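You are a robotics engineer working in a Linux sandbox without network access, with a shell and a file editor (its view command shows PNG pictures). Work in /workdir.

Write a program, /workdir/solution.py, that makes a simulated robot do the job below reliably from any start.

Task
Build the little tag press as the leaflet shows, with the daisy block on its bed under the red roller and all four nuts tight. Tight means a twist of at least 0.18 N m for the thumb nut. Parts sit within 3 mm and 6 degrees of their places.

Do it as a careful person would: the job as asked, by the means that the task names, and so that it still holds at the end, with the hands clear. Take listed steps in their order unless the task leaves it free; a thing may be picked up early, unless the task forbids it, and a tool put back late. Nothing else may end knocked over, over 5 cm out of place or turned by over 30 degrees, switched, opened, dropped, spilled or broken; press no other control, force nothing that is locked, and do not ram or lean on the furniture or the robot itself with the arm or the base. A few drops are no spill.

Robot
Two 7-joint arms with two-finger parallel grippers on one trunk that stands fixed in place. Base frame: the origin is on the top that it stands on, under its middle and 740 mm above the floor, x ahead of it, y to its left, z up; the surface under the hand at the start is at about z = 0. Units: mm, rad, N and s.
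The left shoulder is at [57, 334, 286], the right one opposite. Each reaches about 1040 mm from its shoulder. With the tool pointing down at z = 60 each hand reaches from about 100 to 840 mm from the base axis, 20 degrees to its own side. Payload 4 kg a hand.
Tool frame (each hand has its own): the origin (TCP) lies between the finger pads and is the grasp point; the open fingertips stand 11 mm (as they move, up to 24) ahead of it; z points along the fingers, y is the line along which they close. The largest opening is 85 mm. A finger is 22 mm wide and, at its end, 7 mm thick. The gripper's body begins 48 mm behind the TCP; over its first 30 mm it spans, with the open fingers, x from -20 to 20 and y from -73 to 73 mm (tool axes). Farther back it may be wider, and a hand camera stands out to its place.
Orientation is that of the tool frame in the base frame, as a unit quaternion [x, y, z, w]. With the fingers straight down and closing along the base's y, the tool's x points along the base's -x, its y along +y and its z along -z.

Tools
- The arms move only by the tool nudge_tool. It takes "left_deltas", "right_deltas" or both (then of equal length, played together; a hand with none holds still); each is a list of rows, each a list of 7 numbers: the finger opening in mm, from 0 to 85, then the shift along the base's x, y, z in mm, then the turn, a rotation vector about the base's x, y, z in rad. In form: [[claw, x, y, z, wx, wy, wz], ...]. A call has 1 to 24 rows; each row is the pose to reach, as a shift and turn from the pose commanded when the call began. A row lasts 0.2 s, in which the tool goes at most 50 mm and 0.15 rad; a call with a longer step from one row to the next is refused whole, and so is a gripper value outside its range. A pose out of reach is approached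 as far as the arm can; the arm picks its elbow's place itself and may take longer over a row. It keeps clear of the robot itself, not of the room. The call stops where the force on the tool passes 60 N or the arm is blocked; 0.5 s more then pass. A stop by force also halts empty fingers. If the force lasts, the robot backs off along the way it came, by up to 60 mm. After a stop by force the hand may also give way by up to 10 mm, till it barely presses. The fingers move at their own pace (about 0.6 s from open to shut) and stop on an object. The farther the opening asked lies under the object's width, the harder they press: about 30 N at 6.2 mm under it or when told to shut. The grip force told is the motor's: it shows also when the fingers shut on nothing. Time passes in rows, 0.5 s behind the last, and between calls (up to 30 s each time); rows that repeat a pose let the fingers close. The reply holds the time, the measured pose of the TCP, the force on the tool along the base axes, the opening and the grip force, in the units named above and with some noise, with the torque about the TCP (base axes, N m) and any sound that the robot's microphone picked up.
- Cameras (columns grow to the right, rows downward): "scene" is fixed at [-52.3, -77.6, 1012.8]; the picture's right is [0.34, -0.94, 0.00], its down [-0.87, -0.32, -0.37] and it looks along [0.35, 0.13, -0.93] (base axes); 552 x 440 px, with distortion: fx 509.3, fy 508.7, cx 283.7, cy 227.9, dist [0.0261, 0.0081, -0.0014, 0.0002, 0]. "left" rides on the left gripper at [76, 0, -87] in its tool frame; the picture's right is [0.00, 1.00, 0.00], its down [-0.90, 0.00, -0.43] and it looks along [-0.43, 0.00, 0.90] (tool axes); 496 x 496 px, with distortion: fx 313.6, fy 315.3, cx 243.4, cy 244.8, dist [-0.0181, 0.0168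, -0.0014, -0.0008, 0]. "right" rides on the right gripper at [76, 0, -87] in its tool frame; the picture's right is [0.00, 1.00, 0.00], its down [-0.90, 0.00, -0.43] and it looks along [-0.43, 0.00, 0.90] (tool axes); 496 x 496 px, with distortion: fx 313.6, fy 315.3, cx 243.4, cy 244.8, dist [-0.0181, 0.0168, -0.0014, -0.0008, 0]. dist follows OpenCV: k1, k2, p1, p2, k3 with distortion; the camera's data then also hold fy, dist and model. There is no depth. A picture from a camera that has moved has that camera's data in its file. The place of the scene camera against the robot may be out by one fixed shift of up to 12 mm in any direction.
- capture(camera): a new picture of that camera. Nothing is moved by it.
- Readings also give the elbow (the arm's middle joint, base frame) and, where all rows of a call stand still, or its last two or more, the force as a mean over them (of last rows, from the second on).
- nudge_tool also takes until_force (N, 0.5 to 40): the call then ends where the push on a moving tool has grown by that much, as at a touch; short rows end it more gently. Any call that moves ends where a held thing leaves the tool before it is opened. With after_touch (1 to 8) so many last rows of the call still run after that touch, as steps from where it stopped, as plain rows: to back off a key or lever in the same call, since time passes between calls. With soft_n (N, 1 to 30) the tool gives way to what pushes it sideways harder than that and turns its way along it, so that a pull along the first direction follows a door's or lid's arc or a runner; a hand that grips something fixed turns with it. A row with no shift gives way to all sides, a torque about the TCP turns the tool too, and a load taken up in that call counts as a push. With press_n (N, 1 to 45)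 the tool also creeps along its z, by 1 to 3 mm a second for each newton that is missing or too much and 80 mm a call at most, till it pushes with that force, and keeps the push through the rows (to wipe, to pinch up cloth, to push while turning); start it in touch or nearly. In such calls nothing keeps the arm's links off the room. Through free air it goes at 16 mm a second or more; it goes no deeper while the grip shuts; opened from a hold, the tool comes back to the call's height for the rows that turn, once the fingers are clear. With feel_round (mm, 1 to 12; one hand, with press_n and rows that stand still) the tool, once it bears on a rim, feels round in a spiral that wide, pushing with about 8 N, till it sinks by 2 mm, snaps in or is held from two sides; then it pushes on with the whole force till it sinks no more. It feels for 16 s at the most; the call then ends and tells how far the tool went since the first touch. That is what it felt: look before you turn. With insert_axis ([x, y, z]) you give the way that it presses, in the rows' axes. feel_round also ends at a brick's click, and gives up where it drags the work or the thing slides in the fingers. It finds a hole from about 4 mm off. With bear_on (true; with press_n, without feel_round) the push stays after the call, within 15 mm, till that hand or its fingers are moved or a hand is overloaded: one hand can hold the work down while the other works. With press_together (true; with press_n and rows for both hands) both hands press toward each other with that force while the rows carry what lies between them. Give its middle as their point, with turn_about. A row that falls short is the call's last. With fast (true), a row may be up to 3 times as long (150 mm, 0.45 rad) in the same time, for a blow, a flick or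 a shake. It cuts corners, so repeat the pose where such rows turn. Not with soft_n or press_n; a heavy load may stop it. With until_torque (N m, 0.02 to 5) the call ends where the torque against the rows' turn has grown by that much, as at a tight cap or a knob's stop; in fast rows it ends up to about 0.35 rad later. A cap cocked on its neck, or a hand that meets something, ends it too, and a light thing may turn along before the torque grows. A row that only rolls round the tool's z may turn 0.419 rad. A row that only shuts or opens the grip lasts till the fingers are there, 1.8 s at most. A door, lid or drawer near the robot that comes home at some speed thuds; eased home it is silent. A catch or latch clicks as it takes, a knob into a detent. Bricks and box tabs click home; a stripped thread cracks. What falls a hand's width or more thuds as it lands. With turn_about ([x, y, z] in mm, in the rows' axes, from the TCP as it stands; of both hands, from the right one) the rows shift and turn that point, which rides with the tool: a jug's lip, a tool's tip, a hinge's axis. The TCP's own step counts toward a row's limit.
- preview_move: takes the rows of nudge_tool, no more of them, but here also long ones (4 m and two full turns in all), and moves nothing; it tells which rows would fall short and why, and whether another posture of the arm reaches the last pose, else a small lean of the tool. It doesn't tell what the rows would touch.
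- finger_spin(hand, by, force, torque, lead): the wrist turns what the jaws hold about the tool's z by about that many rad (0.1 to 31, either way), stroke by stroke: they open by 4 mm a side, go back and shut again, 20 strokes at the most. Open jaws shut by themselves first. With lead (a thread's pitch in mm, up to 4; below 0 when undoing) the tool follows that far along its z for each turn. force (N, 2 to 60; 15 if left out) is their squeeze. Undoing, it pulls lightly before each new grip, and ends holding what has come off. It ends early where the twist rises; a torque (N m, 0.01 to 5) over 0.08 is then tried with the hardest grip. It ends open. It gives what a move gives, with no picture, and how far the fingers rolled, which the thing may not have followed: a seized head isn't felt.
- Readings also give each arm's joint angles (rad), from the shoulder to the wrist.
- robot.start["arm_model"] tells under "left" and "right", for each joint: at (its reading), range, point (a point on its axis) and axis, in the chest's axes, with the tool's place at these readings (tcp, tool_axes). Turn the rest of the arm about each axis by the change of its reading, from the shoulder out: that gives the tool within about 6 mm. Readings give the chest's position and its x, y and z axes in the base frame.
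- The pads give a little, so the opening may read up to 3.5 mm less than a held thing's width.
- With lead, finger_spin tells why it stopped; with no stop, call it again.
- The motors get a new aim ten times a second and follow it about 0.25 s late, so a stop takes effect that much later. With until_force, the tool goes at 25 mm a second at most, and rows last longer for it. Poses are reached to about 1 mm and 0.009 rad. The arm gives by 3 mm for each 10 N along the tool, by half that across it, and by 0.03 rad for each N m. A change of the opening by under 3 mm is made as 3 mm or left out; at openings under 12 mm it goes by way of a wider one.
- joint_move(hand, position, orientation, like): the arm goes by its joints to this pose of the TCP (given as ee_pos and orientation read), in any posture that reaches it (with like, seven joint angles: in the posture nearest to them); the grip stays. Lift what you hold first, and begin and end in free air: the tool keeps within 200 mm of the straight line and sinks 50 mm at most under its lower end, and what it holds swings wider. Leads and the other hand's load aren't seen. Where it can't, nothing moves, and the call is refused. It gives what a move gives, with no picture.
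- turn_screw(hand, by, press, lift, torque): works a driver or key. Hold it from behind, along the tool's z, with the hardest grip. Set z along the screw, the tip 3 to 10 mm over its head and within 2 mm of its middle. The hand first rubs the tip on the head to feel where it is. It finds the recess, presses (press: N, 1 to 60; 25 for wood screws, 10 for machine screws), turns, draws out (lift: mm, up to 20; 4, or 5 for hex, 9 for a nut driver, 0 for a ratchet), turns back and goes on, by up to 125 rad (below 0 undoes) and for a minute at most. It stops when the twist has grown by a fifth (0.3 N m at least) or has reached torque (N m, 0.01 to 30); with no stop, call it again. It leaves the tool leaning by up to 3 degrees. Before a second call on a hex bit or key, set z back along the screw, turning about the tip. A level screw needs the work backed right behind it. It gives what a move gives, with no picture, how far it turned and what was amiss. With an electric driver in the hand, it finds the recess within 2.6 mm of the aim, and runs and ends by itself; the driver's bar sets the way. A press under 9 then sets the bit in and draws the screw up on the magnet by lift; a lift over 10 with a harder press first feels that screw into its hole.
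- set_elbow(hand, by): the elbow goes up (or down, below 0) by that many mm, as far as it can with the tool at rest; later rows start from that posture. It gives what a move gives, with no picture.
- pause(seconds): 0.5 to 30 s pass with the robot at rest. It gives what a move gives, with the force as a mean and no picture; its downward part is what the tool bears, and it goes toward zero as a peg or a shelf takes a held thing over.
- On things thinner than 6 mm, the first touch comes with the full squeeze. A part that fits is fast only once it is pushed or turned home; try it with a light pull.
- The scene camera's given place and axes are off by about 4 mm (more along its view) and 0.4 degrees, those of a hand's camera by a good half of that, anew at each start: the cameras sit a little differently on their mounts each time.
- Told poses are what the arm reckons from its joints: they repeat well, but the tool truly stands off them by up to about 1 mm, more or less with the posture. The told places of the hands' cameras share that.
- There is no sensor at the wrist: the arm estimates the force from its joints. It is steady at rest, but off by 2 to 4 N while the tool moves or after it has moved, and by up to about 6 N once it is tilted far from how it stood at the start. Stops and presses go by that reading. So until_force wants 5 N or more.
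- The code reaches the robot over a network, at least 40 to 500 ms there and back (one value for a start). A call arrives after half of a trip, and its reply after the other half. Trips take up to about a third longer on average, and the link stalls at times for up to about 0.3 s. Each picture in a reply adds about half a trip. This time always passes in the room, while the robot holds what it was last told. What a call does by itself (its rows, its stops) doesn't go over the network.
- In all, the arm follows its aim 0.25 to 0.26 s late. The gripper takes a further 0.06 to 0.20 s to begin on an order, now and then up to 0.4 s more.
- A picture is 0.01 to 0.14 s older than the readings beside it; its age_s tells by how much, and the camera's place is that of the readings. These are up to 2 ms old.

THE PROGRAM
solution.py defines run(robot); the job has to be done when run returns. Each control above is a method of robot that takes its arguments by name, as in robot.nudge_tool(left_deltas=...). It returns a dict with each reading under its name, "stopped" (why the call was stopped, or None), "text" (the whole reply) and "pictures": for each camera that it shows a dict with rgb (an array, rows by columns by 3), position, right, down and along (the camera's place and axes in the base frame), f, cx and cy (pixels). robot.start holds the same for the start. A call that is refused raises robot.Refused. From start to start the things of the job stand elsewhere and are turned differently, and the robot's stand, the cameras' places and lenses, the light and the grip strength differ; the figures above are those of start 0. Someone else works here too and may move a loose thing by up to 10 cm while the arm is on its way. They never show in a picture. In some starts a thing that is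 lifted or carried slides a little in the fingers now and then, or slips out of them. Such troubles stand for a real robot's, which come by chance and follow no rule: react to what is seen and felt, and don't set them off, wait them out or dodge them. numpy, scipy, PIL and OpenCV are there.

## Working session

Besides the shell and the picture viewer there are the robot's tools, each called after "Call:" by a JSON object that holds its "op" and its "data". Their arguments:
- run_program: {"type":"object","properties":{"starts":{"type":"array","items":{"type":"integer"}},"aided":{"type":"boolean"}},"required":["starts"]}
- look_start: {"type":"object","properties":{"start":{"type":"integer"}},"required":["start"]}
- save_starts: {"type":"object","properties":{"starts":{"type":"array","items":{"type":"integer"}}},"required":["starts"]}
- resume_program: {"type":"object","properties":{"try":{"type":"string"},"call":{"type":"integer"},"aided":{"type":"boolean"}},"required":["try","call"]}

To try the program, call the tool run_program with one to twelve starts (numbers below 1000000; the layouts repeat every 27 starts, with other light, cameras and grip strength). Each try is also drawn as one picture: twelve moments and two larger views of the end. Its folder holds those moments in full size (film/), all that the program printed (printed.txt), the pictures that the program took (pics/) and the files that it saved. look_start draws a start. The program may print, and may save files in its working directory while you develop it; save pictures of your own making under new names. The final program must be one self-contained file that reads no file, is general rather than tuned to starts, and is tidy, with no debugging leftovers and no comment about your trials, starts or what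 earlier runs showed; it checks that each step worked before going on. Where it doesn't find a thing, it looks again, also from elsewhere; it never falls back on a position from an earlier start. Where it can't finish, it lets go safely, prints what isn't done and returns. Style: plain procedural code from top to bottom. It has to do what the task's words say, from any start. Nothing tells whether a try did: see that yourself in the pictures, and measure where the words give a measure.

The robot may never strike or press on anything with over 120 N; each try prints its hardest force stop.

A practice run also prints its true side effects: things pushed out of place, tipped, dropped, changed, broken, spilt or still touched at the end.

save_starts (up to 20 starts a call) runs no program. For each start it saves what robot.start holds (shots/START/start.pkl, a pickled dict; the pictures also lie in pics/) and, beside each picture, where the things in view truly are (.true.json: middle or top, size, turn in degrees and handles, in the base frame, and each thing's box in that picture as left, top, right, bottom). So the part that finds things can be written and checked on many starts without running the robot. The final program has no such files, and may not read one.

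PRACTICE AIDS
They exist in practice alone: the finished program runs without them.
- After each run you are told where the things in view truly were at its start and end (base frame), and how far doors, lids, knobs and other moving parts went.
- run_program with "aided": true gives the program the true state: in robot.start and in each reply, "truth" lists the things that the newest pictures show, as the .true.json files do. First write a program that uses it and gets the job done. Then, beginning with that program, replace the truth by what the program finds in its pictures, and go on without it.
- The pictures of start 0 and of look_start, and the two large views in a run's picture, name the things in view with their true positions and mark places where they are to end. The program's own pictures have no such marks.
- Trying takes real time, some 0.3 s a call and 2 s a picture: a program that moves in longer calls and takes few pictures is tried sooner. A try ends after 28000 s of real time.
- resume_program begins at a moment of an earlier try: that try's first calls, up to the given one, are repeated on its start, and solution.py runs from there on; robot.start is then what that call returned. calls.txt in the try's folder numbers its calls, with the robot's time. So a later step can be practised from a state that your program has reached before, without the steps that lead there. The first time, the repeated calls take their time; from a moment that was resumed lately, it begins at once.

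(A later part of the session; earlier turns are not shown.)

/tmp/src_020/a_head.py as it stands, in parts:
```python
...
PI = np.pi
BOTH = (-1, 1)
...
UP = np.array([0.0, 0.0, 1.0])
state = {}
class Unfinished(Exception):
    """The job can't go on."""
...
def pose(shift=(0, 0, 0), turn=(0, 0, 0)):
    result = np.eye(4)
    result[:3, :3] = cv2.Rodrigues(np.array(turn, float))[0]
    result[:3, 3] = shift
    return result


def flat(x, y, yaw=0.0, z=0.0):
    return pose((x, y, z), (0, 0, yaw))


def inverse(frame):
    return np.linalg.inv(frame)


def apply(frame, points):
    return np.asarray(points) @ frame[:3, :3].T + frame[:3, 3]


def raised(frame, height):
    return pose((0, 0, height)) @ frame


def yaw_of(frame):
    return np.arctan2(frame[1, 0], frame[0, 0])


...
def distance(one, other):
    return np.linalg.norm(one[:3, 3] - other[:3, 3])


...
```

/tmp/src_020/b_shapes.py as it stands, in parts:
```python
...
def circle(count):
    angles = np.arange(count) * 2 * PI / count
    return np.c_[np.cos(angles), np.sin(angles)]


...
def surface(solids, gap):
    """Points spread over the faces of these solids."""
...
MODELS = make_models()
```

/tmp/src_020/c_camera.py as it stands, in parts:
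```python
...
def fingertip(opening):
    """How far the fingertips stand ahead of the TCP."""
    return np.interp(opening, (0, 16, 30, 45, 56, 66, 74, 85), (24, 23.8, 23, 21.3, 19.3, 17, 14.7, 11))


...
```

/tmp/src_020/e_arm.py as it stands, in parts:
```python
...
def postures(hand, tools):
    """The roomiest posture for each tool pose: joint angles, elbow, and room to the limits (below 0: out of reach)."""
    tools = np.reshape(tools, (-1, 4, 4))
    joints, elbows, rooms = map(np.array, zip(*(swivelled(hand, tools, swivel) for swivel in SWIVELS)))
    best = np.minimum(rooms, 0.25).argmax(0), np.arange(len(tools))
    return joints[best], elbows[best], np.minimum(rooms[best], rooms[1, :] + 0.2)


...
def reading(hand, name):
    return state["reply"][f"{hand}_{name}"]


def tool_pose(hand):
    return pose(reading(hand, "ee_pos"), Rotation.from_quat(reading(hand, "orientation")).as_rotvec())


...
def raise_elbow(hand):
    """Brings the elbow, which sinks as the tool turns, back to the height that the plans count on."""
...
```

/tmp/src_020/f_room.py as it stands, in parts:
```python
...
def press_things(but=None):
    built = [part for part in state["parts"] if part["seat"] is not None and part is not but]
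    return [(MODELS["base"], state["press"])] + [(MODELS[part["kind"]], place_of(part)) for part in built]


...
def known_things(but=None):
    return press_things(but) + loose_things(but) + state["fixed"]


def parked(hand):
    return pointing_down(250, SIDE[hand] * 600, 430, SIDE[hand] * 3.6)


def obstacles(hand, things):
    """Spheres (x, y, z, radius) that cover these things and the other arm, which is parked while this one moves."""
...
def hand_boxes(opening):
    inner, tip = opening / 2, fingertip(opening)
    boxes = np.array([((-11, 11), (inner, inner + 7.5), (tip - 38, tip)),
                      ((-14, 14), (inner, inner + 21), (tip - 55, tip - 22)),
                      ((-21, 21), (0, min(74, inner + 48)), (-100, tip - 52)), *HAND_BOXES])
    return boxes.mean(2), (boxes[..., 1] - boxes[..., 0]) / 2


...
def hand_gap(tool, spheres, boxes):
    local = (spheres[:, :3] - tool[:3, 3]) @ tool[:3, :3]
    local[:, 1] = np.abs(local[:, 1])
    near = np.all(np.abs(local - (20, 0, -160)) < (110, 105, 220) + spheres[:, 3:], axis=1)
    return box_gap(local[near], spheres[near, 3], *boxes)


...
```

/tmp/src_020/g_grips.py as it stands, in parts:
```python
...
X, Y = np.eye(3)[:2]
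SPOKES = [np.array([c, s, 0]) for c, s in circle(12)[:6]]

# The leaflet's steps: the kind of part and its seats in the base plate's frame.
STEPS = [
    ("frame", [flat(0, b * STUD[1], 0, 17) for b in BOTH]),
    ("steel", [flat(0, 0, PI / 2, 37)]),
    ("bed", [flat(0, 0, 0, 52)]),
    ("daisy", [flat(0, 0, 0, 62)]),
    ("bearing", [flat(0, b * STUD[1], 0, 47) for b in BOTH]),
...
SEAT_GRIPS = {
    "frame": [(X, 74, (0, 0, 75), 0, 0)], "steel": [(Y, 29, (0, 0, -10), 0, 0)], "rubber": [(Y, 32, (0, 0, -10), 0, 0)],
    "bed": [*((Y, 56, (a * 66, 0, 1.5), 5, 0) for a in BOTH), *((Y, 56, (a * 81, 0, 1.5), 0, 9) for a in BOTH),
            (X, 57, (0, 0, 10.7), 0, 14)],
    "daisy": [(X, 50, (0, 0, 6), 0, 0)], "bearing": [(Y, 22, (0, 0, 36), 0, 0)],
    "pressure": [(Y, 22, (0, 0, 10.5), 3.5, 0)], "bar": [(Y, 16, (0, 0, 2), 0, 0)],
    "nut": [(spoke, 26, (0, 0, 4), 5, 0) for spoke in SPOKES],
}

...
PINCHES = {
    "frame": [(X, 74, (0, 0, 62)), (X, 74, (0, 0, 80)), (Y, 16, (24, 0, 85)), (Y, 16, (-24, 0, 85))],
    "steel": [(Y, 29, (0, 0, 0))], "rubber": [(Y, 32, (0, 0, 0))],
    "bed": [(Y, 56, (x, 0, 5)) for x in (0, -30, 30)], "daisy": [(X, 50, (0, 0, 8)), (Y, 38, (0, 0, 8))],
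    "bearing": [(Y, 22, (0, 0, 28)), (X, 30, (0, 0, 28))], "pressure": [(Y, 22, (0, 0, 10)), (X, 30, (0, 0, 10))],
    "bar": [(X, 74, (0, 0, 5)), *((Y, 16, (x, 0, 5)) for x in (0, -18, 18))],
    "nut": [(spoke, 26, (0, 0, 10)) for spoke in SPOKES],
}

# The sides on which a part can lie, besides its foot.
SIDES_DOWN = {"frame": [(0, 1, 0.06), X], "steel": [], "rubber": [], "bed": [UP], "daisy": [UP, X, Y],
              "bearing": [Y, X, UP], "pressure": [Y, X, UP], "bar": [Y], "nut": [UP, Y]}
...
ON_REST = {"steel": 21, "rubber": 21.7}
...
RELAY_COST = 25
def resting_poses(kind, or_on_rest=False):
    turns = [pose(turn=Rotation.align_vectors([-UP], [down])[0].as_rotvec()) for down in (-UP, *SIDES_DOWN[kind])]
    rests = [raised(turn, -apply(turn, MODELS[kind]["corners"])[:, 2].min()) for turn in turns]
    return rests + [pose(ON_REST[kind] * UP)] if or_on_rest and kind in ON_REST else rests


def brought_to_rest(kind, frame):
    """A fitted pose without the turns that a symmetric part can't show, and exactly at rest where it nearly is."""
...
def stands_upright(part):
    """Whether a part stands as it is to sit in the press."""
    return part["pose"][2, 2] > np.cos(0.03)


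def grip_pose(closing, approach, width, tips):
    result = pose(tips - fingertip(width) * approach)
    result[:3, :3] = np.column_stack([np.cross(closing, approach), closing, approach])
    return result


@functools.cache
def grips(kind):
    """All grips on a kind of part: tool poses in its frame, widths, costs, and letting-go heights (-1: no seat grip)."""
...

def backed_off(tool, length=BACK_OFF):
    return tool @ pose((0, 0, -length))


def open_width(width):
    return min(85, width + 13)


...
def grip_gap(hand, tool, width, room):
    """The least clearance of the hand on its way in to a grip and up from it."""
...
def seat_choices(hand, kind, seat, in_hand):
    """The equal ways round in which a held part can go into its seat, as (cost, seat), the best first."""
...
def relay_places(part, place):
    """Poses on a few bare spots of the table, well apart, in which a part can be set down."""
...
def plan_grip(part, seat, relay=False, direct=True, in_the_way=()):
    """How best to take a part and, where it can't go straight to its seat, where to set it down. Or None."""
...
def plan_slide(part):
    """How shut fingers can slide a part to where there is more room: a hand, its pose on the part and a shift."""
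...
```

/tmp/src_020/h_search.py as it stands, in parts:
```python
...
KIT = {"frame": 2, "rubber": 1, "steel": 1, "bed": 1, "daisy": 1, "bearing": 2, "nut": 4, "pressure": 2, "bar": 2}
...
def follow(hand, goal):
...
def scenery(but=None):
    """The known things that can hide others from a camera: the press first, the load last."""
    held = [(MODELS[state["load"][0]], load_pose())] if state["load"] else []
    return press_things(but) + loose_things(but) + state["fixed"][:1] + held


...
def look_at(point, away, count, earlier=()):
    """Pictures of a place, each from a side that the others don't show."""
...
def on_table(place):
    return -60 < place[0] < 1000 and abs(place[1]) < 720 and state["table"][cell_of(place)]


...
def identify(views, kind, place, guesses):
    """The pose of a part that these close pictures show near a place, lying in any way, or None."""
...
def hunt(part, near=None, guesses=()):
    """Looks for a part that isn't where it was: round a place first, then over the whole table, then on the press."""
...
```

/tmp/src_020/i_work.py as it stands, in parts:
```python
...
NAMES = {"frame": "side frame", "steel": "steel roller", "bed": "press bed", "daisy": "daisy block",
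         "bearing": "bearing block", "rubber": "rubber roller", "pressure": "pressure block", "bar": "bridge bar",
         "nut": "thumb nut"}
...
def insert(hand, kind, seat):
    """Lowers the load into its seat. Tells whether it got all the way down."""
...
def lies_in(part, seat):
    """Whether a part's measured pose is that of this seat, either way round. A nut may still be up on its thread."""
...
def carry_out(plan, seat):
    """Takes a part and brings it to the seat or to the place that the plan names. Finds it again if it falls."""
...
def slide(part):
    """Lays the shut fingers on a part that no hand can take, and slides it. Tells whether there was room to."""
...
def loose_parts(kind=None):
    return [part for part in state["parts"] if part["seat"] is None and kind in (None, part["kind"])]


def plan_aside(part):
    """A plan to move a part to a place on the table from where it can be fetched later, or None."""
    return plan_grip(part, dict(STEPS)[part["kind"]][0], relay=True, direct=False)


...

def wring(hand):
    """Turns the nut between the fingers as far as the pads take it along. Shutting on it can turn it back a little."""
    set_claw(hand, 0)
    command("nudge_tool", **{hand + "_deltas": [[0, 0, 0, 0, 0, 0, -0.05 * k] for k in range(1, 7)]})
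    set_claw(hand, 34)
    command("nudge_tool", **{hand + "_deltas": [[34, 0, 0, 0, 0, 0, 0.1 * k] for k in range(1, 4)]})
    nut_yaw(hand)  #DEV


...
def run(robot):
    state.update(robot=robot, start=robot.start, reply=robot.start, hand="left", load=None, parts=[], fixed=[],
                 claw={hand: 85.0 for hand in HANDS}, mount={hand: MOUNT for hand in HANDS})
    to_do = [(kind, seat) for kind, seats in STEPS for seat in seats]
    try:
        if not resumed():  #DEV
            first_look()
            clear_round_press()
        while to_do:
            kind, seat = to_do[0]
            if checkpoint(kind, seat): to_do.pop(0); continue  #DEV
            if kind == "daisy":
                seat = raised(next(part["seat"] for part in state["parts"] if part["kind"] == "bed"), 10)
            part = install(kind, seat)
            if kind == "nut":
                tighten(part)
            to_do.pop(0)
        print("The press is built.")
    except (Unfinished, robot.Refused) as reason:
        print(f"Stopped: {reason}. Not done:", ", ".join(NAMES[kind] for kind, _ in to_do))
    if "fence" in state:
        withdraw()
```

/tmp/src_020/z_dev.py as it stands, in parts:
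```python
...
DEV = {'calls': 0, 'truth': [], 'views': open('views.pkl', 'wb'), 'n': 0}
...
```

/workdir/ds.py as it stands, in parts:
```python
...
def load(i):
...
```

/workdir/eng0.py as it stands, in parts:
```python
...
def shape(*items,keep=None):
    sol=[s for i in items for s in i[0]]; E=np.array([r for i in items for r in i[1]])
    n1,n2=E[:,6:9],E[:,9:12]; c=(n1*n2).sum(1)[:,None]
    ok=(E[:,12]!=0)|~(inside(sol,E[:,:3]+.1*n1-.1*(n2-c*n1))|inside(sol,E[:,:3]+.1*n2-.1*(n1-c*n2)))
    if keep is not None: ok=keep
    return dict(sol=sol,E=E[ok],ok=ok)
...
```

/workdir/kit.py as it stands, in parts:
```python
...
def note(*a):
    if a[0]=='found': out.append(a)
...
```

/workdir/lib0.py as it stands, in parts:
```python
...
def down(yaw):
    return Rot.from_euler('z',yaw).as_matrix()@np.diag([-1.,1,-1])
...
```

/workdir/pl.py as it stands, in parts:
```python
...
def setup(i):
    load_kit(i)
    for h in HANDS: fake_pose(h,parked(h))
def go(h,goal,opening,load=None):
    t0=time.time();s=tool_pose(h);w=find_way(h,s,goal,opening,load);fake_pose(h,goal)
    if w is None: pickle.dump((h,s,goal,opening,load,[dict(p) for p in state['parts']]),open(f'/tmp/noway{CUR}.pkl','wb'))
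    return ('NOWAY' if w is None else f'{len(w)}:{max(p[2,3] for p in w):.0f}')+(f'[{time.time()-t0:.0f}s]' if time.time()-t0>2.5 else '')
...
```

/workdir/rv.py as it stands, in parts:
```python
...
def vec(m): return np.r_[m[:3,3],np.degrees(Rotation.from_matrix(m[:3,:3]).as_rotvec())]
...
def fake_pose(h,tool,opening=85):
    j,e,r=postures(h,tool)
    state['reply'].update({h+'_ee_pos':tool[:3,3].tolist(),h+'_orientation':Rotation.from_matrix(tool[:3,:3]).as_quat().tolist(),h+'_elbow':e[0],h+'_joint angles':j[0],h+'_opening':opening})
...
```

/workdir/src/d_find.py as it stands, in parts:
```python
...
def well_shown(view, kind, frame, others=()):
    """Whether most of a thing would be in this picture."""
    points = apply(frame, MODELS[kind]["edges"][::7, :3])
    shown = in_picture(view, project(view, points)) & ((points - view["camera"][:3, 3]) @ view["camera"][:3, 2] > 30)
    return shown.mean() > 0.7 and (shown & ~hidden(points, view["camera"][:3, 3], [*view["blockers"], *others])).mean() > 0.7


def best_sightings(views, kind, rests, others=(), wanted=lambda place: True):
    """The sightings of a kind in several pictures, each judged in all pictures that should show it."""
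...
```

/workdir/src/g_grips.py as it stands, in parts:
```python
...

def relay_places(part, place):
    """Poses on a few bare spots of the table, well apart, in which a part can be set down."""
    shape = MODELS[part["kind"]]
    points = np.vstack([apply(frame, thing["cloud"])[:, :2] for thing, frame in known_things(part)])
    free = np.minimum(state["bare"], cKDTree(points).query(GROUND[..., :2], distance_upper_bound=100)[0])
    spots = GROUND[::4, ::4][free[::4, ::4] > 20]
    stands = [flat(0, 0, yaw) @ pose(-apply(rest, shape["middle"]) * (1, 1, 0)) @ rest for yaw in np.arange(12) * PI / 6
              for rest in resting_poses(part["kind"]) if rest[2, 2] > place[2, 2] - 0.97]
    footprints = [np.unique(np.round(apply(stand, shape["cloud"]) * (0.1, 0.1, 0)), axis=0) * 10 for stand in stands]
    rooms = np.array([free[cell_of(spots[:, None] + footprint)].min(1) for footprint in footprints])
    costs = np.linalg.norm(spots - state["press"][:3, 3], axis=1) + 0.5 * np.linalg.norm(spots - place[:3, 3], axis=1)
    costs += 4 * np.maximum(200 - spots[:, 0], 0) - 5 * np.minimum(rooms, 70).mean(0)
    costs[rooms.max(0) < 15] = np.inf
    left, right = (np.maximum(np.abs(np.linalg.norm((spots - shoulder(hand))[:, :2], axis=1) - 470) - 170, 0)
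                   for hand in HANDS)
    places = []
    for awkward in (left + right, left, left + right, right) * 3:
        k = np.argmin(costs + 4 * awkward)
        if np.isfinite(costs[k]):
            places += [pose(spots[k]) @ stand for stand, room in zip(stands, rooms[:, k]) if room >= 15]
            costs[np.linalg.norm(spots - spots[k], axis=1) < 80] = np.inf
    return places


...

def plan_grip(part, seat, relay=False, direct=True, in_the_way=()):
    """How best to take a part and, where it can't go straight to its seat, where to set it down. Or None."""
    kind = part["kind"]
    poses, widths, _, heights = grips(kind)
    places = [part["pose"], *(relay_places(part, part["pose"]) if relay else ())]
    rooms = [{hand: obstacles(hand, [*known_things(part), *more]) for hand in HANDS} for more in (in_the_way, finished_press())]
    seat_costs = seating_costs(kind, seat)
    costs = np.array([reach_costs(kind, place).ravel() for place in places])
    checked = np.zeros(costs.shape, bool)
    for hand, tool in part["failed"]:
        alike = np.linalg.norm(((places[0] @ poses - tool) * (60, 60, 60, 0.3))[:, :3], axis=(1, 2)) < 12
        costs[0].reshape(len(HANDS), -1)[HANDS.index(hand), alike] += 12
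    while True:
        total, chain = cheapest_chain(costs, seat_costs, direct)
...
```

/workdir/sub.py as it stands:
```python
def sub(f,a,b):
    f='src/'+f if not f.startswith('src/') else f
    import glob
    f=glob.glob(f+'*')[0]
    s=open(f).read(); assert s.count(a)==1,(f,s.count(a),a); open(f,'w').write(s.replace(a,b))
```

```bash
cd /workdir; export OMP_NUM_THREADS=1 OPENBLAS_NUM_THREADS=1; cat > /tmp/e2.py <<'E'
import sys; sys.path.insert(0,'/workdir')
from sub import sub
# fix 3 and 7
sub('g_','''def resting_poses(kind, or_on_rest=False):
    turns = [pose(turn=Rotation.align_vectors([-UP], [down])[0].as_rotvec()) for down in (-UP, *SIDES_DOWN[kind])]
    rests = [raised(turn, -apply(turn, MODELS[kind]["corners"])[:, 2].min()) for turn in turns]
    return rests + [pose(ON_REST[kind] * UP)] if or_on_rest and kind in ON_REST else rests
''','''def resting_poses(kind):
    turns = [pose(turn=Rotation.align_vectors([-UP], [down])[0].as_rotvec()) for down in (-UP, *SIDES_DOWN[kind])]
    return [raised(turn, -apply(turn, MODELS[kind]["corners"])[:, 2].min()) for turn in turns]


def likely_poses(kind, place=None):
    """A part's resting poses on the table and on the rollers' rest; near the press also on its plate and its bed."""
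    levels = [0]
    if place is not None and np.all(np.abs(apply(inverse(state["press"]), place)[:2]) < (120, 90)):
        levels += [16] + [62] * any(shape is MODELS["bed"] for shape, _ in press_things())
    rests = [raised(rest, level) for level in levels for rest in resting_poses(kind)]
    return rests + [pose(ON_REST[kind] * UP)] if kind in ON_REST else rests
''')
sub('g_','''    frame = pose(apply(frame, shape["middle"]), Rotation.from_matrix(turn).as_rotvec()) @ pose(-shape["middle"])
    for rest, a in itertools.product(resting_poses(kind, True), BOTH):
        tilt = np.cross(turn @ (rest[2, :3] * (a, a, 1)), UP)
        level = turn[2] @ (rest[2, :3] * (a, a, 1)) > np.cos(min(0.14, 3 / shape["radius"]))
        middle, height = apply(frame, shape["middle"]), apply(rest, shape["middle"])[2]
        if level and abs(middle[2] - height) < 3:
            return pose((*middle[:2], height), tilt) @ pose(-middle) @ frame
    return frame
''','''    if max(turn[2, :2], key=abs) > 0:
        turn = turn * (-1, -1, 1)
    middle = apply(frame, shape["middle"])
    frame = pose(middle, Rotation.from_matrix(turn).as_rotvec()) @ pose(-shape["middle"])
    for rest in likely_poses(kind, middle):
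        height = apply(rest, shape["middle"])[2]
        if turn[2] @ rest[2, :3] > np.cos(min(0.14, 3 / shape["radius"])) and abs(middle[2] - height) < 3:
            return pose((*middle[:2], height), np.cross(turn @ rest[2, :3], UP)) @ pose(-middle) @ frame
    return frame
''')
sub('h_','''    resting = best_sightings(views, kind, resting_poses(kind, True), scenery(), lambda spot: np.linalg.norm(spot - place) < 80)
''','''    rests = likely_poses(kind, place)
    resting = best_sightings(views, kind, rests, scenery(), lambda spot: np.linalg.norm(spot - place) < 80)
''')
sub('h_','''        found = best_sightings(views, kind, resting_poses(kind, True), scenery(), before_leaflet)[:2]
''','''        found = best_sightings(views, kind, likely_poses(kind, centre), scenery(), before_leaflet)[:2]
''')
# fix 2
sub('h_','''                close = look_at(place, 220, 3)
''','''                close = look_at(place, 220, 3)
                close += look_at(place, 340, 3 - len(close), close)
                close += [view for view in views if well_shown(view, kind, pose(place))][:3 - len(close)]
''')
sub('h_','''identify(close, kind, place, guesses) if len(close) > 1 else None''','''identify(close, kind, place, guesses) if close else None''')
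# fix 6
sub('e_','''< 1.6, poses[2:24]))''','''< 0.9, poses[2:24]))''')
sub('e_','''def raise_elbow(hand):
    """Brings the elbow, which sinks as the tool turns, back to the height that the plans count on."""
    sunk = postures(hand, tool_pose(hand))[1][0, 2] - reading(hand, "elbow")[2]
    if sunk > 45:
''','''def raise_elbow(hand, allowed=35):
    """Brings the elbow, which sinks as the tool turns, back to its planned height. Tells whether it had sunk."""
    sunk = postures(hand, tool_pose(hand))[1][0, 2] - reading(hand, "elbow")[2]
    if sunk > allowed:
''')
sub('e_','''state["reply"]["t"] - before[2])  #DEV
''','''state["reply"]["t"] - before[2])  #DEV
    return sunk > allowed
''')
sub('h_','''    if follow(hand, goal):
        return True
    if state["reply"]["stopped"]:
        return False
    note("by the joints")  #DEV
''','''    raise_elbow(hand)
    for _ in range(3):
        before = state["reply"]
        if follow(hand, goal):
            return True
        if state["reply"] is not before and state["reply"]["stopped"]:
            return False
        if not raise_elbow(hand, 8):
            break
    note("by the joints")  #DEV
''')
E
python /tmp/e2.py; grep -n "resting_poses(" src/*.py *.py | cut -c1-150; python kit.py 9
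```

```text
src/g_grips.py:55:def resting_poses(kind):
src/g_grips.py:65:    rests = [raised(rest, level) for level in levels for rest in resting_poses(kind)]
src/g_grips.py:176:              for rest in resting_poses(part["kind"]) if rest[2, 2] > place[2, 2] - 0.97]
solution.py:1102:def resting_poses(kind, or_on_rest=False):
solution.py:1120:    for rest, a in itertools.product(resting_poses(kind, True), BOTH):
solution.py:1214:              for rest in resting_poses(part["kind"]) if rest[2, 2] > place[2, 2] - 0.97]
solution.py:1527:    resting = best_sightings(views, kind, resting_poses(kind, True), scenery(), lambda spot: np.linalg.norm(spot - place) < 80)
solution.py:1554:        found = best_sightings(views, kind, resting_poses(kind, True), scenery(), before_leaflet)[:2]
9 fra 0.70/0.00 rub 0.46/0.00 ste 0.55/0.21 bed 0.70/0.00 dai 0.42/0.19 bea 0.67/0.00 nut 0.55/0.00 pre 0.52/0.16 bar 0.54/0.21 [('nut', 5)] 1543 15
```

```bash
cd /workdir; export OMP_NUM_THREADS=1 OPENBLAS_NUM_THREADS=1; cat > /tmp/e3.py <<'E'
import sys; sys.path.insert(0,'/workdir')
from sub import sub
sub('g_','''def relay_places(part, place):
    """Poses on a few bare spots of the table, well apart, in which a part can be set down."""
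''','''def relay_places(part, place, away_from=None):
    """Poses on a few bare spots of the table, well apart, in which a part can be set down."""
''')
sub('g_','''    costs[rooms.max(0) < 15] = np.inf
''','''    costs[rooms.max(0) < 15] = np.inf
    if away_from is not None:
        costs[np.linalg.norm(spots - away_from, axis=1) < 170] = np.inf
''')
sub('g_','''def plan_grip(part, seat, relay=False, direct=True, in_the_way=()):
    """How best to take a part and, where it can't go straight to its seat, where to set it down. Or None."""
    kind = part["kind"]
    poses, widths, _, heights = grips(kind)
    places = [part["pose"], *(relay_places(part, part["pose"]) if relay else ())]
''','''def plan_grip(part, seat, relays=(), direct=True, in_the_way=()):
    """How best to take a part and, where it can't go straight to its seat, at which relay to set it down. Or None."""
    kind = part["kind"]
    poses, widths, _, heights = grips(kind)
    places = [part["pose"], *relays]
''')
s=open('src/i_work.py').read()
a=s.index('def plan_aside(part):'); b=s.index('def wring(hand):')
new='''def first_seat(part):
    return dict(STEPS)[part["kind"]][0]


def plan_aside(part, away_from=None):
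    """A plan to move a part to a place on the table from where it can be fetched later, or None."""
    return plan_grip(part, first_seat(part), relay_places(part, part["pose"], away_from), direct=False)


def plan_by_relay(part, seat):
    """A plan that may lead over the table. A roller that no hand can take from above is tried from aslant."""
    lying = part["pose"]
    plans = [plan_grip(part, seat, relay_places(part, lying), stands_upright(part))]
    if plans[0] is None and part["kind"] in ON_REST:
        for roll in (0.26, -0.26, 0.44, -0.44):
            part["pose"] = brought_to_rest(part["kind"], lying) @ pose(turn=roll * X)
            plans.append(plan_aside(part))
        part["pose"] = lying
    return cheapest(plans)


def cheapest(plans):
    return min(filter(None, plans), key=lambda plan: plan["cost"], default=None)


def choose(parts, seat):
    """The easiest plan to bring one of these parts nearer to its seat, or None."""
    plan = cheapest(plan_grip(part, seat) for part in parts if stands_upright(part))
    if plan and plan["cost"] <= RELAY_COST:
        return plan
    return cheapest([plan, *(plan_by_relay(part, seat) for part in parts)])


def make_room(part):
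    """Moves a neighbour away from a part that no hand can take, or else slides the part. Tells whether it could."""
    near = [(other, other["pose"]) for other in loose_parts()
            if other is not part and other["pose"] is not None and distance(other["pose"], part["pose"]) < 170]
    near.sort(key=lambda entry: distance(entry[1], part["pose"]))
    blocker = None
    for other, _ in near[:4]:
        other["pose"] = None
        if plan_by_relay(part, first_seat(part)):
            blocker = other
            break
    for other, place in near:
        other["pose"] = place
    if blocker and (plan := plan_aside(blocker, part["pose"][:3, 3])):
        carry_out(plan, first_seat(blocker))
        return True
    return slide(part)


def clear_round_press():
    """Moves those parts aside that the hands could no longer reach once the press has grown."""
    for part in loose_parts():
        earlier = [(MODELS[kind], state["press"] @ seat) for kind, seats in
                   itertools.takewhile(lambda step: step[0] != part["kind"], STEPS) for seat in seats]
        for _ in range(6):
            if part["pose"] is None or plan_grip(part, None, in_the_way=earlier):
                break
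            if plan := plan_aside(part):
                carry_out(plan, first_seat(part))
            elif not slide(part):
                break


def find_some(kind):
    """The loose parts of a kind whose places are known, after a search if there is none."""
    if all(part["pose"] is None for part in loose_parts(kind)):
        rollers = [part["pose"][:3, 3] for part in loose_parts() if part["kind"] in ON_REST and part["pose"] is not None]
        hunt(loose_parts(kind)[0], rollers[0] if rollers and kind in ON_REST else None)
    return [part for part in loose_parts(kind) if part["pose"] is not None]


def install(kind, seat):
    """Puts one part of this kind into this seat. Returns that part."""
    for _ in range(20):
        if kind == "daisy":
            seat = raised(centre_bed(), 10)
        parts = find_some(kind)
        for part in parts:
            if lies_in(part, seat):
                off = inverse(state["press"]) @ part["pose"]
                part["seat"] = flat(*off[:2, 3], yaw_of(off), seat[2, 3]) if kind == "bed" else seat
                return part
        plan = choose(parts, seat)
        if plan is None:
            if not any(make_room(part) for part in parts):
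                raise Unfinished(f"no hand can take a {NAMES[kind]}")
        elif len(plan["part"]["failed"]) <= 3 or not slide(plan["part"]):
            carry_out(plan, seat)
    raise Unfinished(f"a {NAMES[kind]} won't go into its place")


'''
open('src/i_work.py','w').write(s[:a]+new+s[b:])
sub('i_','''            if kind == "daisy":
                seat = raised(next(part["seat"] for part in state["parts"] if part["kind"] == "bed"), 10)
            part = install(kind, seat)
''','''            part = install(kind, seat)
''')
E
python /tmp/e3.py; cat > dr.py <<'E'
"""offline drop-recovery planner sim: python dr.py kinds seed0 seed1 [v]"""
from pl import *
import rv,os
LAYS=[i for i in range(27) if os.path.exists(f'v/kit{i}.pkl')]
def scene(kind,seed):
    rng=np.random.default_rng(seed);L=LAYS[rng.integers(len(LAYS))];setup(L)
    order=[(k,s) for k,ss in STEPS for s in ss];idx=[i for i,(k,s) in enumerate(order) if k==kind];n=idx[rng.integers(len(idx))]
    for k,s in order[:n]:
        ps=loose_parts(k);ps[rng.integers(len(ps))]['seat']=s
    part=loose_parts(kind)[0];seat=order[n][1]
    for p in loose_parts(kind)[1:]: p['kind0']=kind
    origin=part['pose'][:3,3]*(1,1,0);press=state['press'][:3,3]
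    room=obstacles('left',known_things(part));sh=MODELS[kind]
    rests=resting_poses(kind);ri=rng.integers(len(rests)) if len(rests)==1 or rng.random()<.2 else 1+rng.integers(len(rests)-1)
    for _ in range(500):
        u=rng.random()**2*1.1;c=origin+u*(press-origin)+np.r_[rng.normal(0,35+15*(kind=='nut'),2),0]
        on=np.all(np.abs(apply(inverse(state['press']),c)[:2])<(95,65))
        P=pose(c+UP*16*on,rng.uniform(0,2*PI)*UP)@pose(-apply(rests[ri],sh['middle'])*(1,1,0))@rests[ri]
        pts=apply(P,sh['cloud']);pts=pts[pts[:,2]>16*on+3]
        inside=any(np.all(apply(inverse(f),pts)@pl_[:,:3].T<pl_[:,3]+0.5,axis=1).any() for m,f in known_things(part) for pl_,_ in m['solids'])
        if not inside and room[1].query(pts)[0].min()>2 and on_table(c): break
    part['pose']=brought_to_rest(kind,P)
    return L,part,seat,ri,on
def sim(kind,seed,verbose):
    L,part,seat,ri,on=scene(kind,seed);log=[];t0=time.time();P0=part['pose']
    def carry(plan,seat_):
        h=plan['hand'];p=plan['part'];k=p['kind'];p['pose']=plan['from'];s=''
        if h!=state['hand']: go(state['hand'],parked(state['hand']),85);state['hand']=h
        T=p['pose']@plan['grip'];w=plan['width'];load=(k,inverse(plan['grip']))
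        gap=grip_gap(h,T,w,obstacles(h,known_things(p)))
        s+=go(h,backed_off(T),open_width(w));fake_pose(h,raised(T,30));p['pose']=None;state['plan']=plan;state['load']=load
        if plan['relay'] is None:
            c,S=seat_choices(h,k,seat_,load[1])[0];G=raised(state['press']@S@plan['grip'],163-seat_[2,3]);s+=go(h,G,w,load);p['pose']=state['press']@seat_;fake_pose(h,raised(G,max(0,205-G[2,3])));tag='seat'
        else:
            G=plan['relay']@plan['grip'];s+=go(h,raised(G,20),w,load);p['pose']=plan['relay'];fake_pose(h,backed_off(G));tag='relay' if p is part else 'ASIDE-'+k
            tag+=f"[{np.degrees(np.arccos(-T[2,2])):.0f}>{np.degrees(np.arccos(-G[2,2])):.0f} w{w}]"
        state['load']=None
        log.append(tag+(f' gap{gap:.1f}' if gap<2 else '')+' NOWAY'*('NOWAY' in s))
        if verbose: print('    ',tag,h,vec(plan['from']).round(),vec(plan['grip']).round(),plan['relay'] is not None and vec(plan['relay']).round(),round(plan['cost']),flush=True)
        if len(log)>7: raise Unfinished('loop')
    def fslide(p):
        q=plan_slide(p);log.append('SLIDE' if q else 'noslide')
        if q: p['pose']=pose(q[2])@p['pose']
        if verbose: print('     slide',q and (q[0],vec(q[1]).round(),q[2].round()))
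        if len(log)>7: raise Unfinished('loop')
        return bool(q)
    rv.carry_out=carry;rv.slide=fslide;rv.centre_bed=lambda: flat(0,0,0,52);rv.find_some=lambda k:[part]
    try: install(kind,seat);res='ok'
    except Unfinished as e: res='FAIL '+str(e)
    rel=apply(inverse(state['press']),apply(P0,MODELS[kind]['middle']))
    odd=res!='ok' or any(x in ' '.join(log) for x in('NOWAY','SLIDE','ASIDE')) or len(log)>3
    if odd or verbose or os.environ.get('ALL'): print(kind,seed,'L',L,'rest',ri,'plate'*int(on),P0[:2,3].round(),'rel',rel[:2].round(),res,'|',', '.join(log),f'{time.time()-t0:.0f}s',flush=True)
    return res=='ok',len(log)
import pl;pl.CUR=99
if __name__=='__main__':
    for kind in sys.argv[1].split(','):
        R=np.array([sim(kind,s,len(sys.argv)>4) for s in range(int(sys.argv[2]),int(sys.argv[3]))])
        print('==',kind,R[:,0].sum(),'/',len(R),'ops',R[:,1].mean().round(2),flush=True)
E
(ALL=1 timeout 560 python dr.py frame,bed 0 12 > /tmp/dra.txt 2>&1 &); ALL=1 timeout 560 python dr.py bearing,nut 0 12 > /tmp/drb.txt 2>&1; cat /tmp/dra.txt /tmp/drb.txt
```

```text
frame 0 L 21 rest 0  [ 34. -83.] rel [216. 117.] ok | seat 1s
frame 1 L 11 rest 2  [363. 246.] rel [210. -79.] ok | relay[35>55 w16], seat 2s
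frame 2 L 21 rest 1  [164. -75.] rel [181.  37.] ok | relay[17>17 w74], relay[38>55 w74], seat 5s
frame 3 L 19 rest 1  [510. 619.] rel [509. -17.] ok | relay[38>55 w74], seat 2s
frame 4 L 17 rest 2  [ 18. 266.] rel [-96. 287.] ok | relay[45>45 w16], seat 2s
frame 5 L 16 rest 2  [ 646. -216.] rel [ 217. -350.] ok | SLIDE, relay[35>55 w16], seat 5s
frame 6 L 10 rest 1  [467. 456.] rel [ 423. -111.] ok | relay[3>3 w74], relay[38>55 w74], seat 4s
frame 7 L 24 rest 2  [286. 215.] rel [385. -43.] ok | relay[35>55 w16], seat 2s
frame 8 L 17 rest 1  [212. 244.] rel [  6. 271.] ok | relay[7>7 w74], relay[48>45 w74], seat 5s
frame 9 L 10 rest 1 plate [313. 138.] rel [-1.  4.] FAIL no hand can take a side frame | noslide 11s
frame 10 L 18 rest 1  [ 141. -417.] rel [-286. -322.] ok | relay[38>55 w74], seat 2s
frame 11 L 3 rest 2  [383. 303.] rel [ 303. -133.] ok | relay[35>55 w16], seat 2s
== frame 11 / 12 ops 2.17
bed 0 L 21 rest 1  [ 495. -347.] rel [-287.  -54.] FAIL loop | SLIDE, SLIDE, SLIDE, SLIDE, SLIDE, SLIDE, SLIDE, SLIDE 15s
bed 1 L 11 rest 1  [ 349. -212.] rel [-198.  -70.] FAIL loop | SLIDE, SLIDE, SLIDE, SLIDE, SLIDE, SLIDE, SLIDE, SLIDE 37s
bed 2 L 21 rest 1  [ 443. -278.] rel [-201.  -61.] FAIL loop | SLIDE, SLIDE, SLIDE, SLIDE, SLIDE, SLIDE, SLIDE, SLIDE 19s
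bed 3 L 19 rest 1  [ 278. -297.] rel [-391.  -30.] FAIL loop | SLIDE, SLIDE, SLIDE, SLIDE, SLIDE, SLIDE, SLIDE, SLIDE 25s
bed 4 L 17 rest 1  [ 313. -340.] rel [   2. -336.] FAIL loop | SLIDE, SLIDE, SLIDE, SLIDE, SLIDE, SLIDE, SLIDE, SLIDE 42s
bearing 0 L 21 rest 0  [288. -12.] rel [ 102. -120.] ok | seat 0s
bearing 1 L 11 rest 3  [ 475. -291.] rel [-275. -197.] ok | relay[55>35 w22], relay[35>55 w22], seat 7s
bearing 2 L 21 rest 1  [ 432. -164.] rel [-132. -120.] ok | relay[35>35 w30] gap0.8, relay[35>55 w30], seat 6s
bearing 3 L 19 rest 1  [402. 383.] rel [276.  21.] ok | relay[45>45 w30], seat 3s
bearing 4 L 17 rest 3  [ 377. -219.] rel [  95. -235.] ok | relay[45>45 w22], relay[35>55 w22], seat 7s
bearing 5 L 16 rest 2  [371. 246.] rel [133. 132.] ok | relay[0>0 w22], relay[45>45 w22], seat 6s
bearing 6 L 10 rest 2  [ 82. 137.] rel [  9. 226.] ok | relay[0>0 w22], relay[45>45 w22], seat 6s
bearing 7 L 24 rest 3  [ 222. -490.] rel [-325.   41.] ok | relay[45>45 w22], relay[45>45 w22], seat 6s
bearing 8 L 17 rest 3  [ 225. -119.] rel [-26. -99.] ok | relay[20>20 w30], relay[55>35 w22], relay[35>55 w22], seat 10s
bearing 9 L 10 rest 3  [215. 127.] rel [ 32. 100.] ok | relay[20>20 w22], relay[45>45 w22], relay[45>45 w22], seat 12s
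bearing 10 L 18 rest 2  [ 218. -135.] rel [-122.  -91.] ok | relay[45>45 w22], seat 3s
bearing 11 L 3 rest 2  [327. 167.] rel [160. -50.] ok | relay[35>55 w22], seat 3s
== bearing 12 / 12 ops 2.75
nut 0 L 21 rest 2  [ 344. -370.] rel [-201.   68.] ok | relay[55>35 w26], seat 4s
nut 1 L 11 rest 2  [440.  56.] rel [  65. -153.] ok | relay[10>10 w26], relay[55>35 w26], seat 6s
nut 2 L 21 rest 1 plate [ 284. -192.] rel [-31.   2.] FAIL no hand can take a thumb nut | noslide 29s
nut 3 L 19 rest 1  [ 322. -110.] rel [-199.  -28.] ok | relay[35>55 w26], relay[55>35 w26], seat 8s
nut 4 L 17 rest 2  [ 208. -130.] rel [ -46. -112.] ok | relay[10>10 w26], relay[55>35 w26], seat 6s
nut 5 L 16 rest 1  [242. -33.] rel [ -90. -103.] ok | relay[0>0 w26], relay[35>55 w26], relay[55>35 w26], seat 15s
nut 6 L 10 rest 1  [437.  23.] rel [ -58. -128.] ok | relay[10>10 w26], relay[35>55 w26], relay[55>35 w26], seat 16s
nut 7 L 24 rest 1  [ 427. -445.] rel [-272. -161.] ok | relay[0>0 w26], relay[35>55 w26], relay[55>35 w26], seat 13s
nut 8 L 17 rest 2 plate [326. -56.] rel [ 84. -57.] ok | relay[20>20 w26], relay[55>35 w26], seat 7s
nut 9 L 10 rest 2  [460. -64.] rel [-138. -164.] ok | relay[0>0 w26], relay[55>35 w26], seat 6s
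nut 10 L 18 rest 1  [ 423. -164.] rel [  46. -183.] ok | relay[0>0 w26], relay[35>55 w26], relay[55>35 w26], seat 14s
nut 11 L 3 rest 1  [ 411. -115.] rel [-135.  -98.] ok | relay[35>55 w26], relay[55>35 w26], seat 8s
== nut 11 / 12 ops 3.08
```

```bash
cd /workdir; export OMP_NUM_THREADS=1 OPENBLAS_NUM_THREADS=1; cat > /tmp/e4.py <<'E'
import sys; sys.path.insert(0,'/workdir')
from sub import sub
sub('g_','''SPOKES = [np.array([c, s, 0]) for c, s in circle(12)[:6]]
''','')
sub('g_','''    "nut": [(spoke, 26, (0, 0, 4), 5, 0) for spoke in SPOKES],
''','''    "nut": [(X, 26, (0, 0, 4), 5, 0)],
''')
sub('g_','''    "nut": [(spoke, 26, (0, 0, 10)) for spoke in SPOKES],
''','''    "nut": [(X, 26, (0, 0, 10))],
''')
sub('g_','''"frame": [(X, 74, (0, 0, 62)), (X, 74, (0, 0, 80)), (Y, 16, (24, 0, 85)), (Y, 16, (-24, 0, 85))],''',
 '''"frame": [*((X, 74, (0, 0, z)) for z in (48, 62, 80)), (Y, 16, (24, 0, 85)), (Y, 16, (-24, 0, 85))],''')
sub('g_','''"bed": [UP], "daisy"''','''"bed": [UP, X], "daisy"''')
s=open('src/g_grips.py').read()
a=s.index('@functools.cache\ndef grips(kind):'); b=s.index('def backed_off(')
s=s[:a]+'''def bite(skin, grip, width):
    """How far within the pads' borders they bear on a part, given as points of its surface."""
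    local = apply(inverse(grip), skin)
    inside = np.minimum(11 - np.abs(local[:, 0]), fingertip(width) - local[:, 2])
    widest = np.abs(local[:, 1]) > np.abs(local[inside > 0, 1]).max(initial=width / 2 - 0.5) - 0.3
    return inside[widest].max(initial=0) if np.abs(local[inside > 0, 1]).max(initial=0) < width / 2 + 1 else 0


def pinches(kind):
    """The pinches that hold a part well and keep the hand clear of it, as (tool pose, width, cost).

    A slanting pinch on a small part may also reach as far into its corner as both sides allow.
    """
    shape, rows = MODELS[kind], []
    angles = np.radians(np.add.outer((0, 90, 180, 270), (0, 10, 20, 35, 45, 55, 70, 80))).ravel()
    body, skin = np.pad(shape["cloud"], ((0, 0), (0, 1))), surface(shape["solids"], 1.5)
    for (closing, width, point), a, angle in itertools.product(PINCHES[kind], BOTH, angles):
        approach = apply(pose(turn=closing * angle), -UP)
        reaches = [point + depth * approach for depth in (-4, -1, 2, 5, 10)]
        if shape["radius"] < 25 and np.abs(approach).max() < 0.9:
            corner = shape["half"] - 1.3 - 11 * np.abs(np.cross(closing, approach))
            reaches.append(shape["middle"] + np.sign(approach.round(3)) * corner)
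        for tips in reaches:
            grip = grip_pose(a * closing, approach, width, tips)
            held = bite(skin, grip, width)
            if held > 2 and hand_gap(grip, body, [half[2:] for half in hand_boxes(width)]) > 4:
                shallow = 0.7 * max(0, 7 - (tips - point) @ approach) + 2 * max(0, 4.5 - held)
                rows.append((grip, width, 3 + shallow + 0.12 * np.linalg.norm(point - shape["middle"])))
    return rows


@functools.cache
def grips(kind):
    """All grips on a kind of part: tool poses in its frame, widths, costs, and letting-go heights (-1: no seat grip)."""
    rows = [(grip_pose(a * closing, -UP, width, np.array(tips)), width, cost, above)
            for closing, width, tips, above, cost in SEAT_GRIPS[kind] for a in BOTH]
    rows += [(*pinch, -1) for pinch in pinches(kind)]
    turns = [flat(0, 0, k * PI / 6) for k in range(6 if kind == "nut" else 1)]
    return [np.array(column) for column in zip(*((turn @ grip, *rest) for turn in turns for grip, *rest in rows))]


'''+s[b:]
open('src/g_grips.py','w').write(s)
E
python - <<'E'
from rv import *
import time
print({k:len(grips(k)[0]) for k in KIT})
E
python /tmp/e4.py; python - <<'E'
from rv import *
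import time
t0=time.time();print({k:len(grips(k)[0]) for k in KIT},time.time()-t0)
for k in ('nut','steel','bar'):
  P,W,C,H=grips(k);skin=surface(MODELS[k]['solids'],1.5)
  n=len(P)//6 if k=='nut' else len(P)
  seen=set()
  for p,w,c in list(zip(P,W,C))[:n]:
    ap=p[:3,2];tips=apply(p,(0,0,fingertip(w)))
    key=(tuple(np.abs(ap[:2]).round(2)),round(ap[2],2),tuple(np.abs(tips).round(1)))
    if key in seen or not any(abs(abs(ap[2])-x)<0.01 for x in (1,.707,0)) or (k=='bar' and (w>20 or abs(tips[0])>10 or ap[2]>0)): continue
    seen.add(key);print(k,ap.round(2),tips.round(1),round(bite(skin,p,w),1),round(c,1))
E
```

```text
{'frame': 830, 'rubber': 214, 'steel': 214, 'bed': 662, 'daisy': 642, 'bearing': 642, 'nut': 1932, 'pressure': 642, 'bar': 1174}
{'frame': 1040, 'rubber': 172, 'steel': 164, 'bed': 650, 'daisy': 642, 'bearing': 642, 'nut': 1512, 'pressure': 690, 'bar': 1158} 2.245309591293335
nut [ 0.  0. -1.] [0. 0. 4.] 11.0 0.0
nut [ 0.  0. -1.] [ 0.  0. 11.] 4.0 9.9
nut [ 0.  0. -1.] [0. 0. 8.] 7.0 6.8
nut [ 0.  0. -1.] [0. 0. 5.] 10.0 4.7
nut [ 0.  0. -1.] [0. 0. 0.] 11.0 3.3
nut [ 0.    0.71 -0.71] [ 0.  -0.7 10.7] 2.5 12.8
nut [ 0.    0.71 -0.71] [0.  1.4 8.6] 5.5 6.8
nut [ 0.    0.71 -0.71] [0.  3.5 6.5] 7.5 4.7
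nut [ 0.    0.71 -0.71] [0.  7.1 2.9] 10.5 3.3
nut [ 0.    0.71 -0.71] [0.  3.8 9.1] 6.9 5.9
nut [ 0.  1. -0.] [ 0.  5. 10.] 5.0 4.7
nut [ 0.  1. -0.] [ 0. 10. 10.] 10.0 3.3
nut [0.   0.71 0.71] [ 0.  -0.7  9.3] 2.5 12.8
nut [0.   0.71 0.71] [ 0.   1.4 11.4] 5.5 6.8
nut [0.   0.71 0.71] [ 0.   3.5 13.5] 7.5 4.7
nut [0.   0.71 0.71] [ 0.   7.1 17.1] 10.5 3.3
nut [0.   0.71 0.71] [0.  3.8 5.9] 3.3 10.7
nut [0. 0. 1.] [ 0. -0.  9.] 4.0 9.9
nut [0. 0. 1.] [ 0.  0. 12.] 7.0 6.8
nut [0. 0. 1.] [ 0.  0. 15.] 10.0 4.7
nut [0. 0. 1.] [ 0.  0. 20.] 11.0 3.3
nut [ 0. -1.  0.] [ 0. -2. 10.] 2.0 11.8
steel [ 0.  0. -1.] [  0.   0. -10.] 10.0 0.0
steel [ 0.  0. -1.] [ 0.  0. -2.] 2.0 11.5
steel [ 0.  0. -1.] [ 0.  0. -5.] 5.0 4.4
steel [-0.71  0.   -0.71] [2.8 0.  2.8] 3.1 13.5
steel [-0.71  0.   -0.71] [0.7 0.  0.7] 4.8 8.6
steel [-0.71  0.   -0.71] [-1.4  0.  -1.4] 6.3 6.5
steel [-0.71  0.   -0.71] [-3.5  0.  -3.5] 7.6 4.4
steel [-0.71  0.   -0.71] [-7.1  0.  -7.1] 10.5 3.0
steel [-0.71  0.    0.71] [ 2.8  0.  -2.8] 3.1 13.5
steel [-0.71  0.    0.71] [ 0.7  0.  -0.7] 4.8 8.6
steel [-0.71  0.    0.71] [-1.4  0.   1.4] 6.3 6.5
steel [-0.71  0.    0.71] [-3.5  0.   3.5] 7.6 4.4
steel [-0.71  0.    0.71] [-7.1  0.   7.1] 10.5 3.0
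steel [-0.  0.  1.] [-0.  0.  5.] 5.0 4.4
steel [-0.  0.  1.] [-0.  0. 10.] 10.0 3.0
bar [ 0.  0. -1.] [0. 0. 2.] 8.0 0.0
bar [ 0.  0. -1.] [0. 0. 6.] 4.0 9.6
bar [ 0.  0. -1.] [0. 0. 3.] 7.0 6.5
bar [ 0.  0. -1.] [0. 0. 0.] 10.0 4.4
bar [ 0.  0. -1.] [ 0.  0. -5.] 11.0 3.0
bar [-0.71  0.   -0.71] [2.8 0.  7.8] 6.9 10.7
bar [-0.71  0.   -0.71] [0.7 0.  5.7] 8.3 8.6
bar [-0.71  0.   -0.71] [-1.4  0.   3.6] 9.7 6.5
bar [-0.71  0.   -0.71] [-3.5  0.   1.5] 10.6 4.4
bar [-0.71  0.   -0.71] [-7.1  0.  -2.1] 10.6 3.0
bar [-1.  0. -0.] [4. 0. 5.] 10.3 10.7
bar [-1.  0. -0.] [1. 0. 5.] 10.3 8.6
bar [-1.  0. -0.] [-2.  0.  5.] 10.3 6.5
bar [-1.  0. -0.] [-5.  0.  5.] 10.3 4.4
bar [-1.  0. -0.] [-10.   0.   5.] 10.3 3.0
bar [-1.  0. -0.] [8. 0. 5.] 10.3 5.2
```

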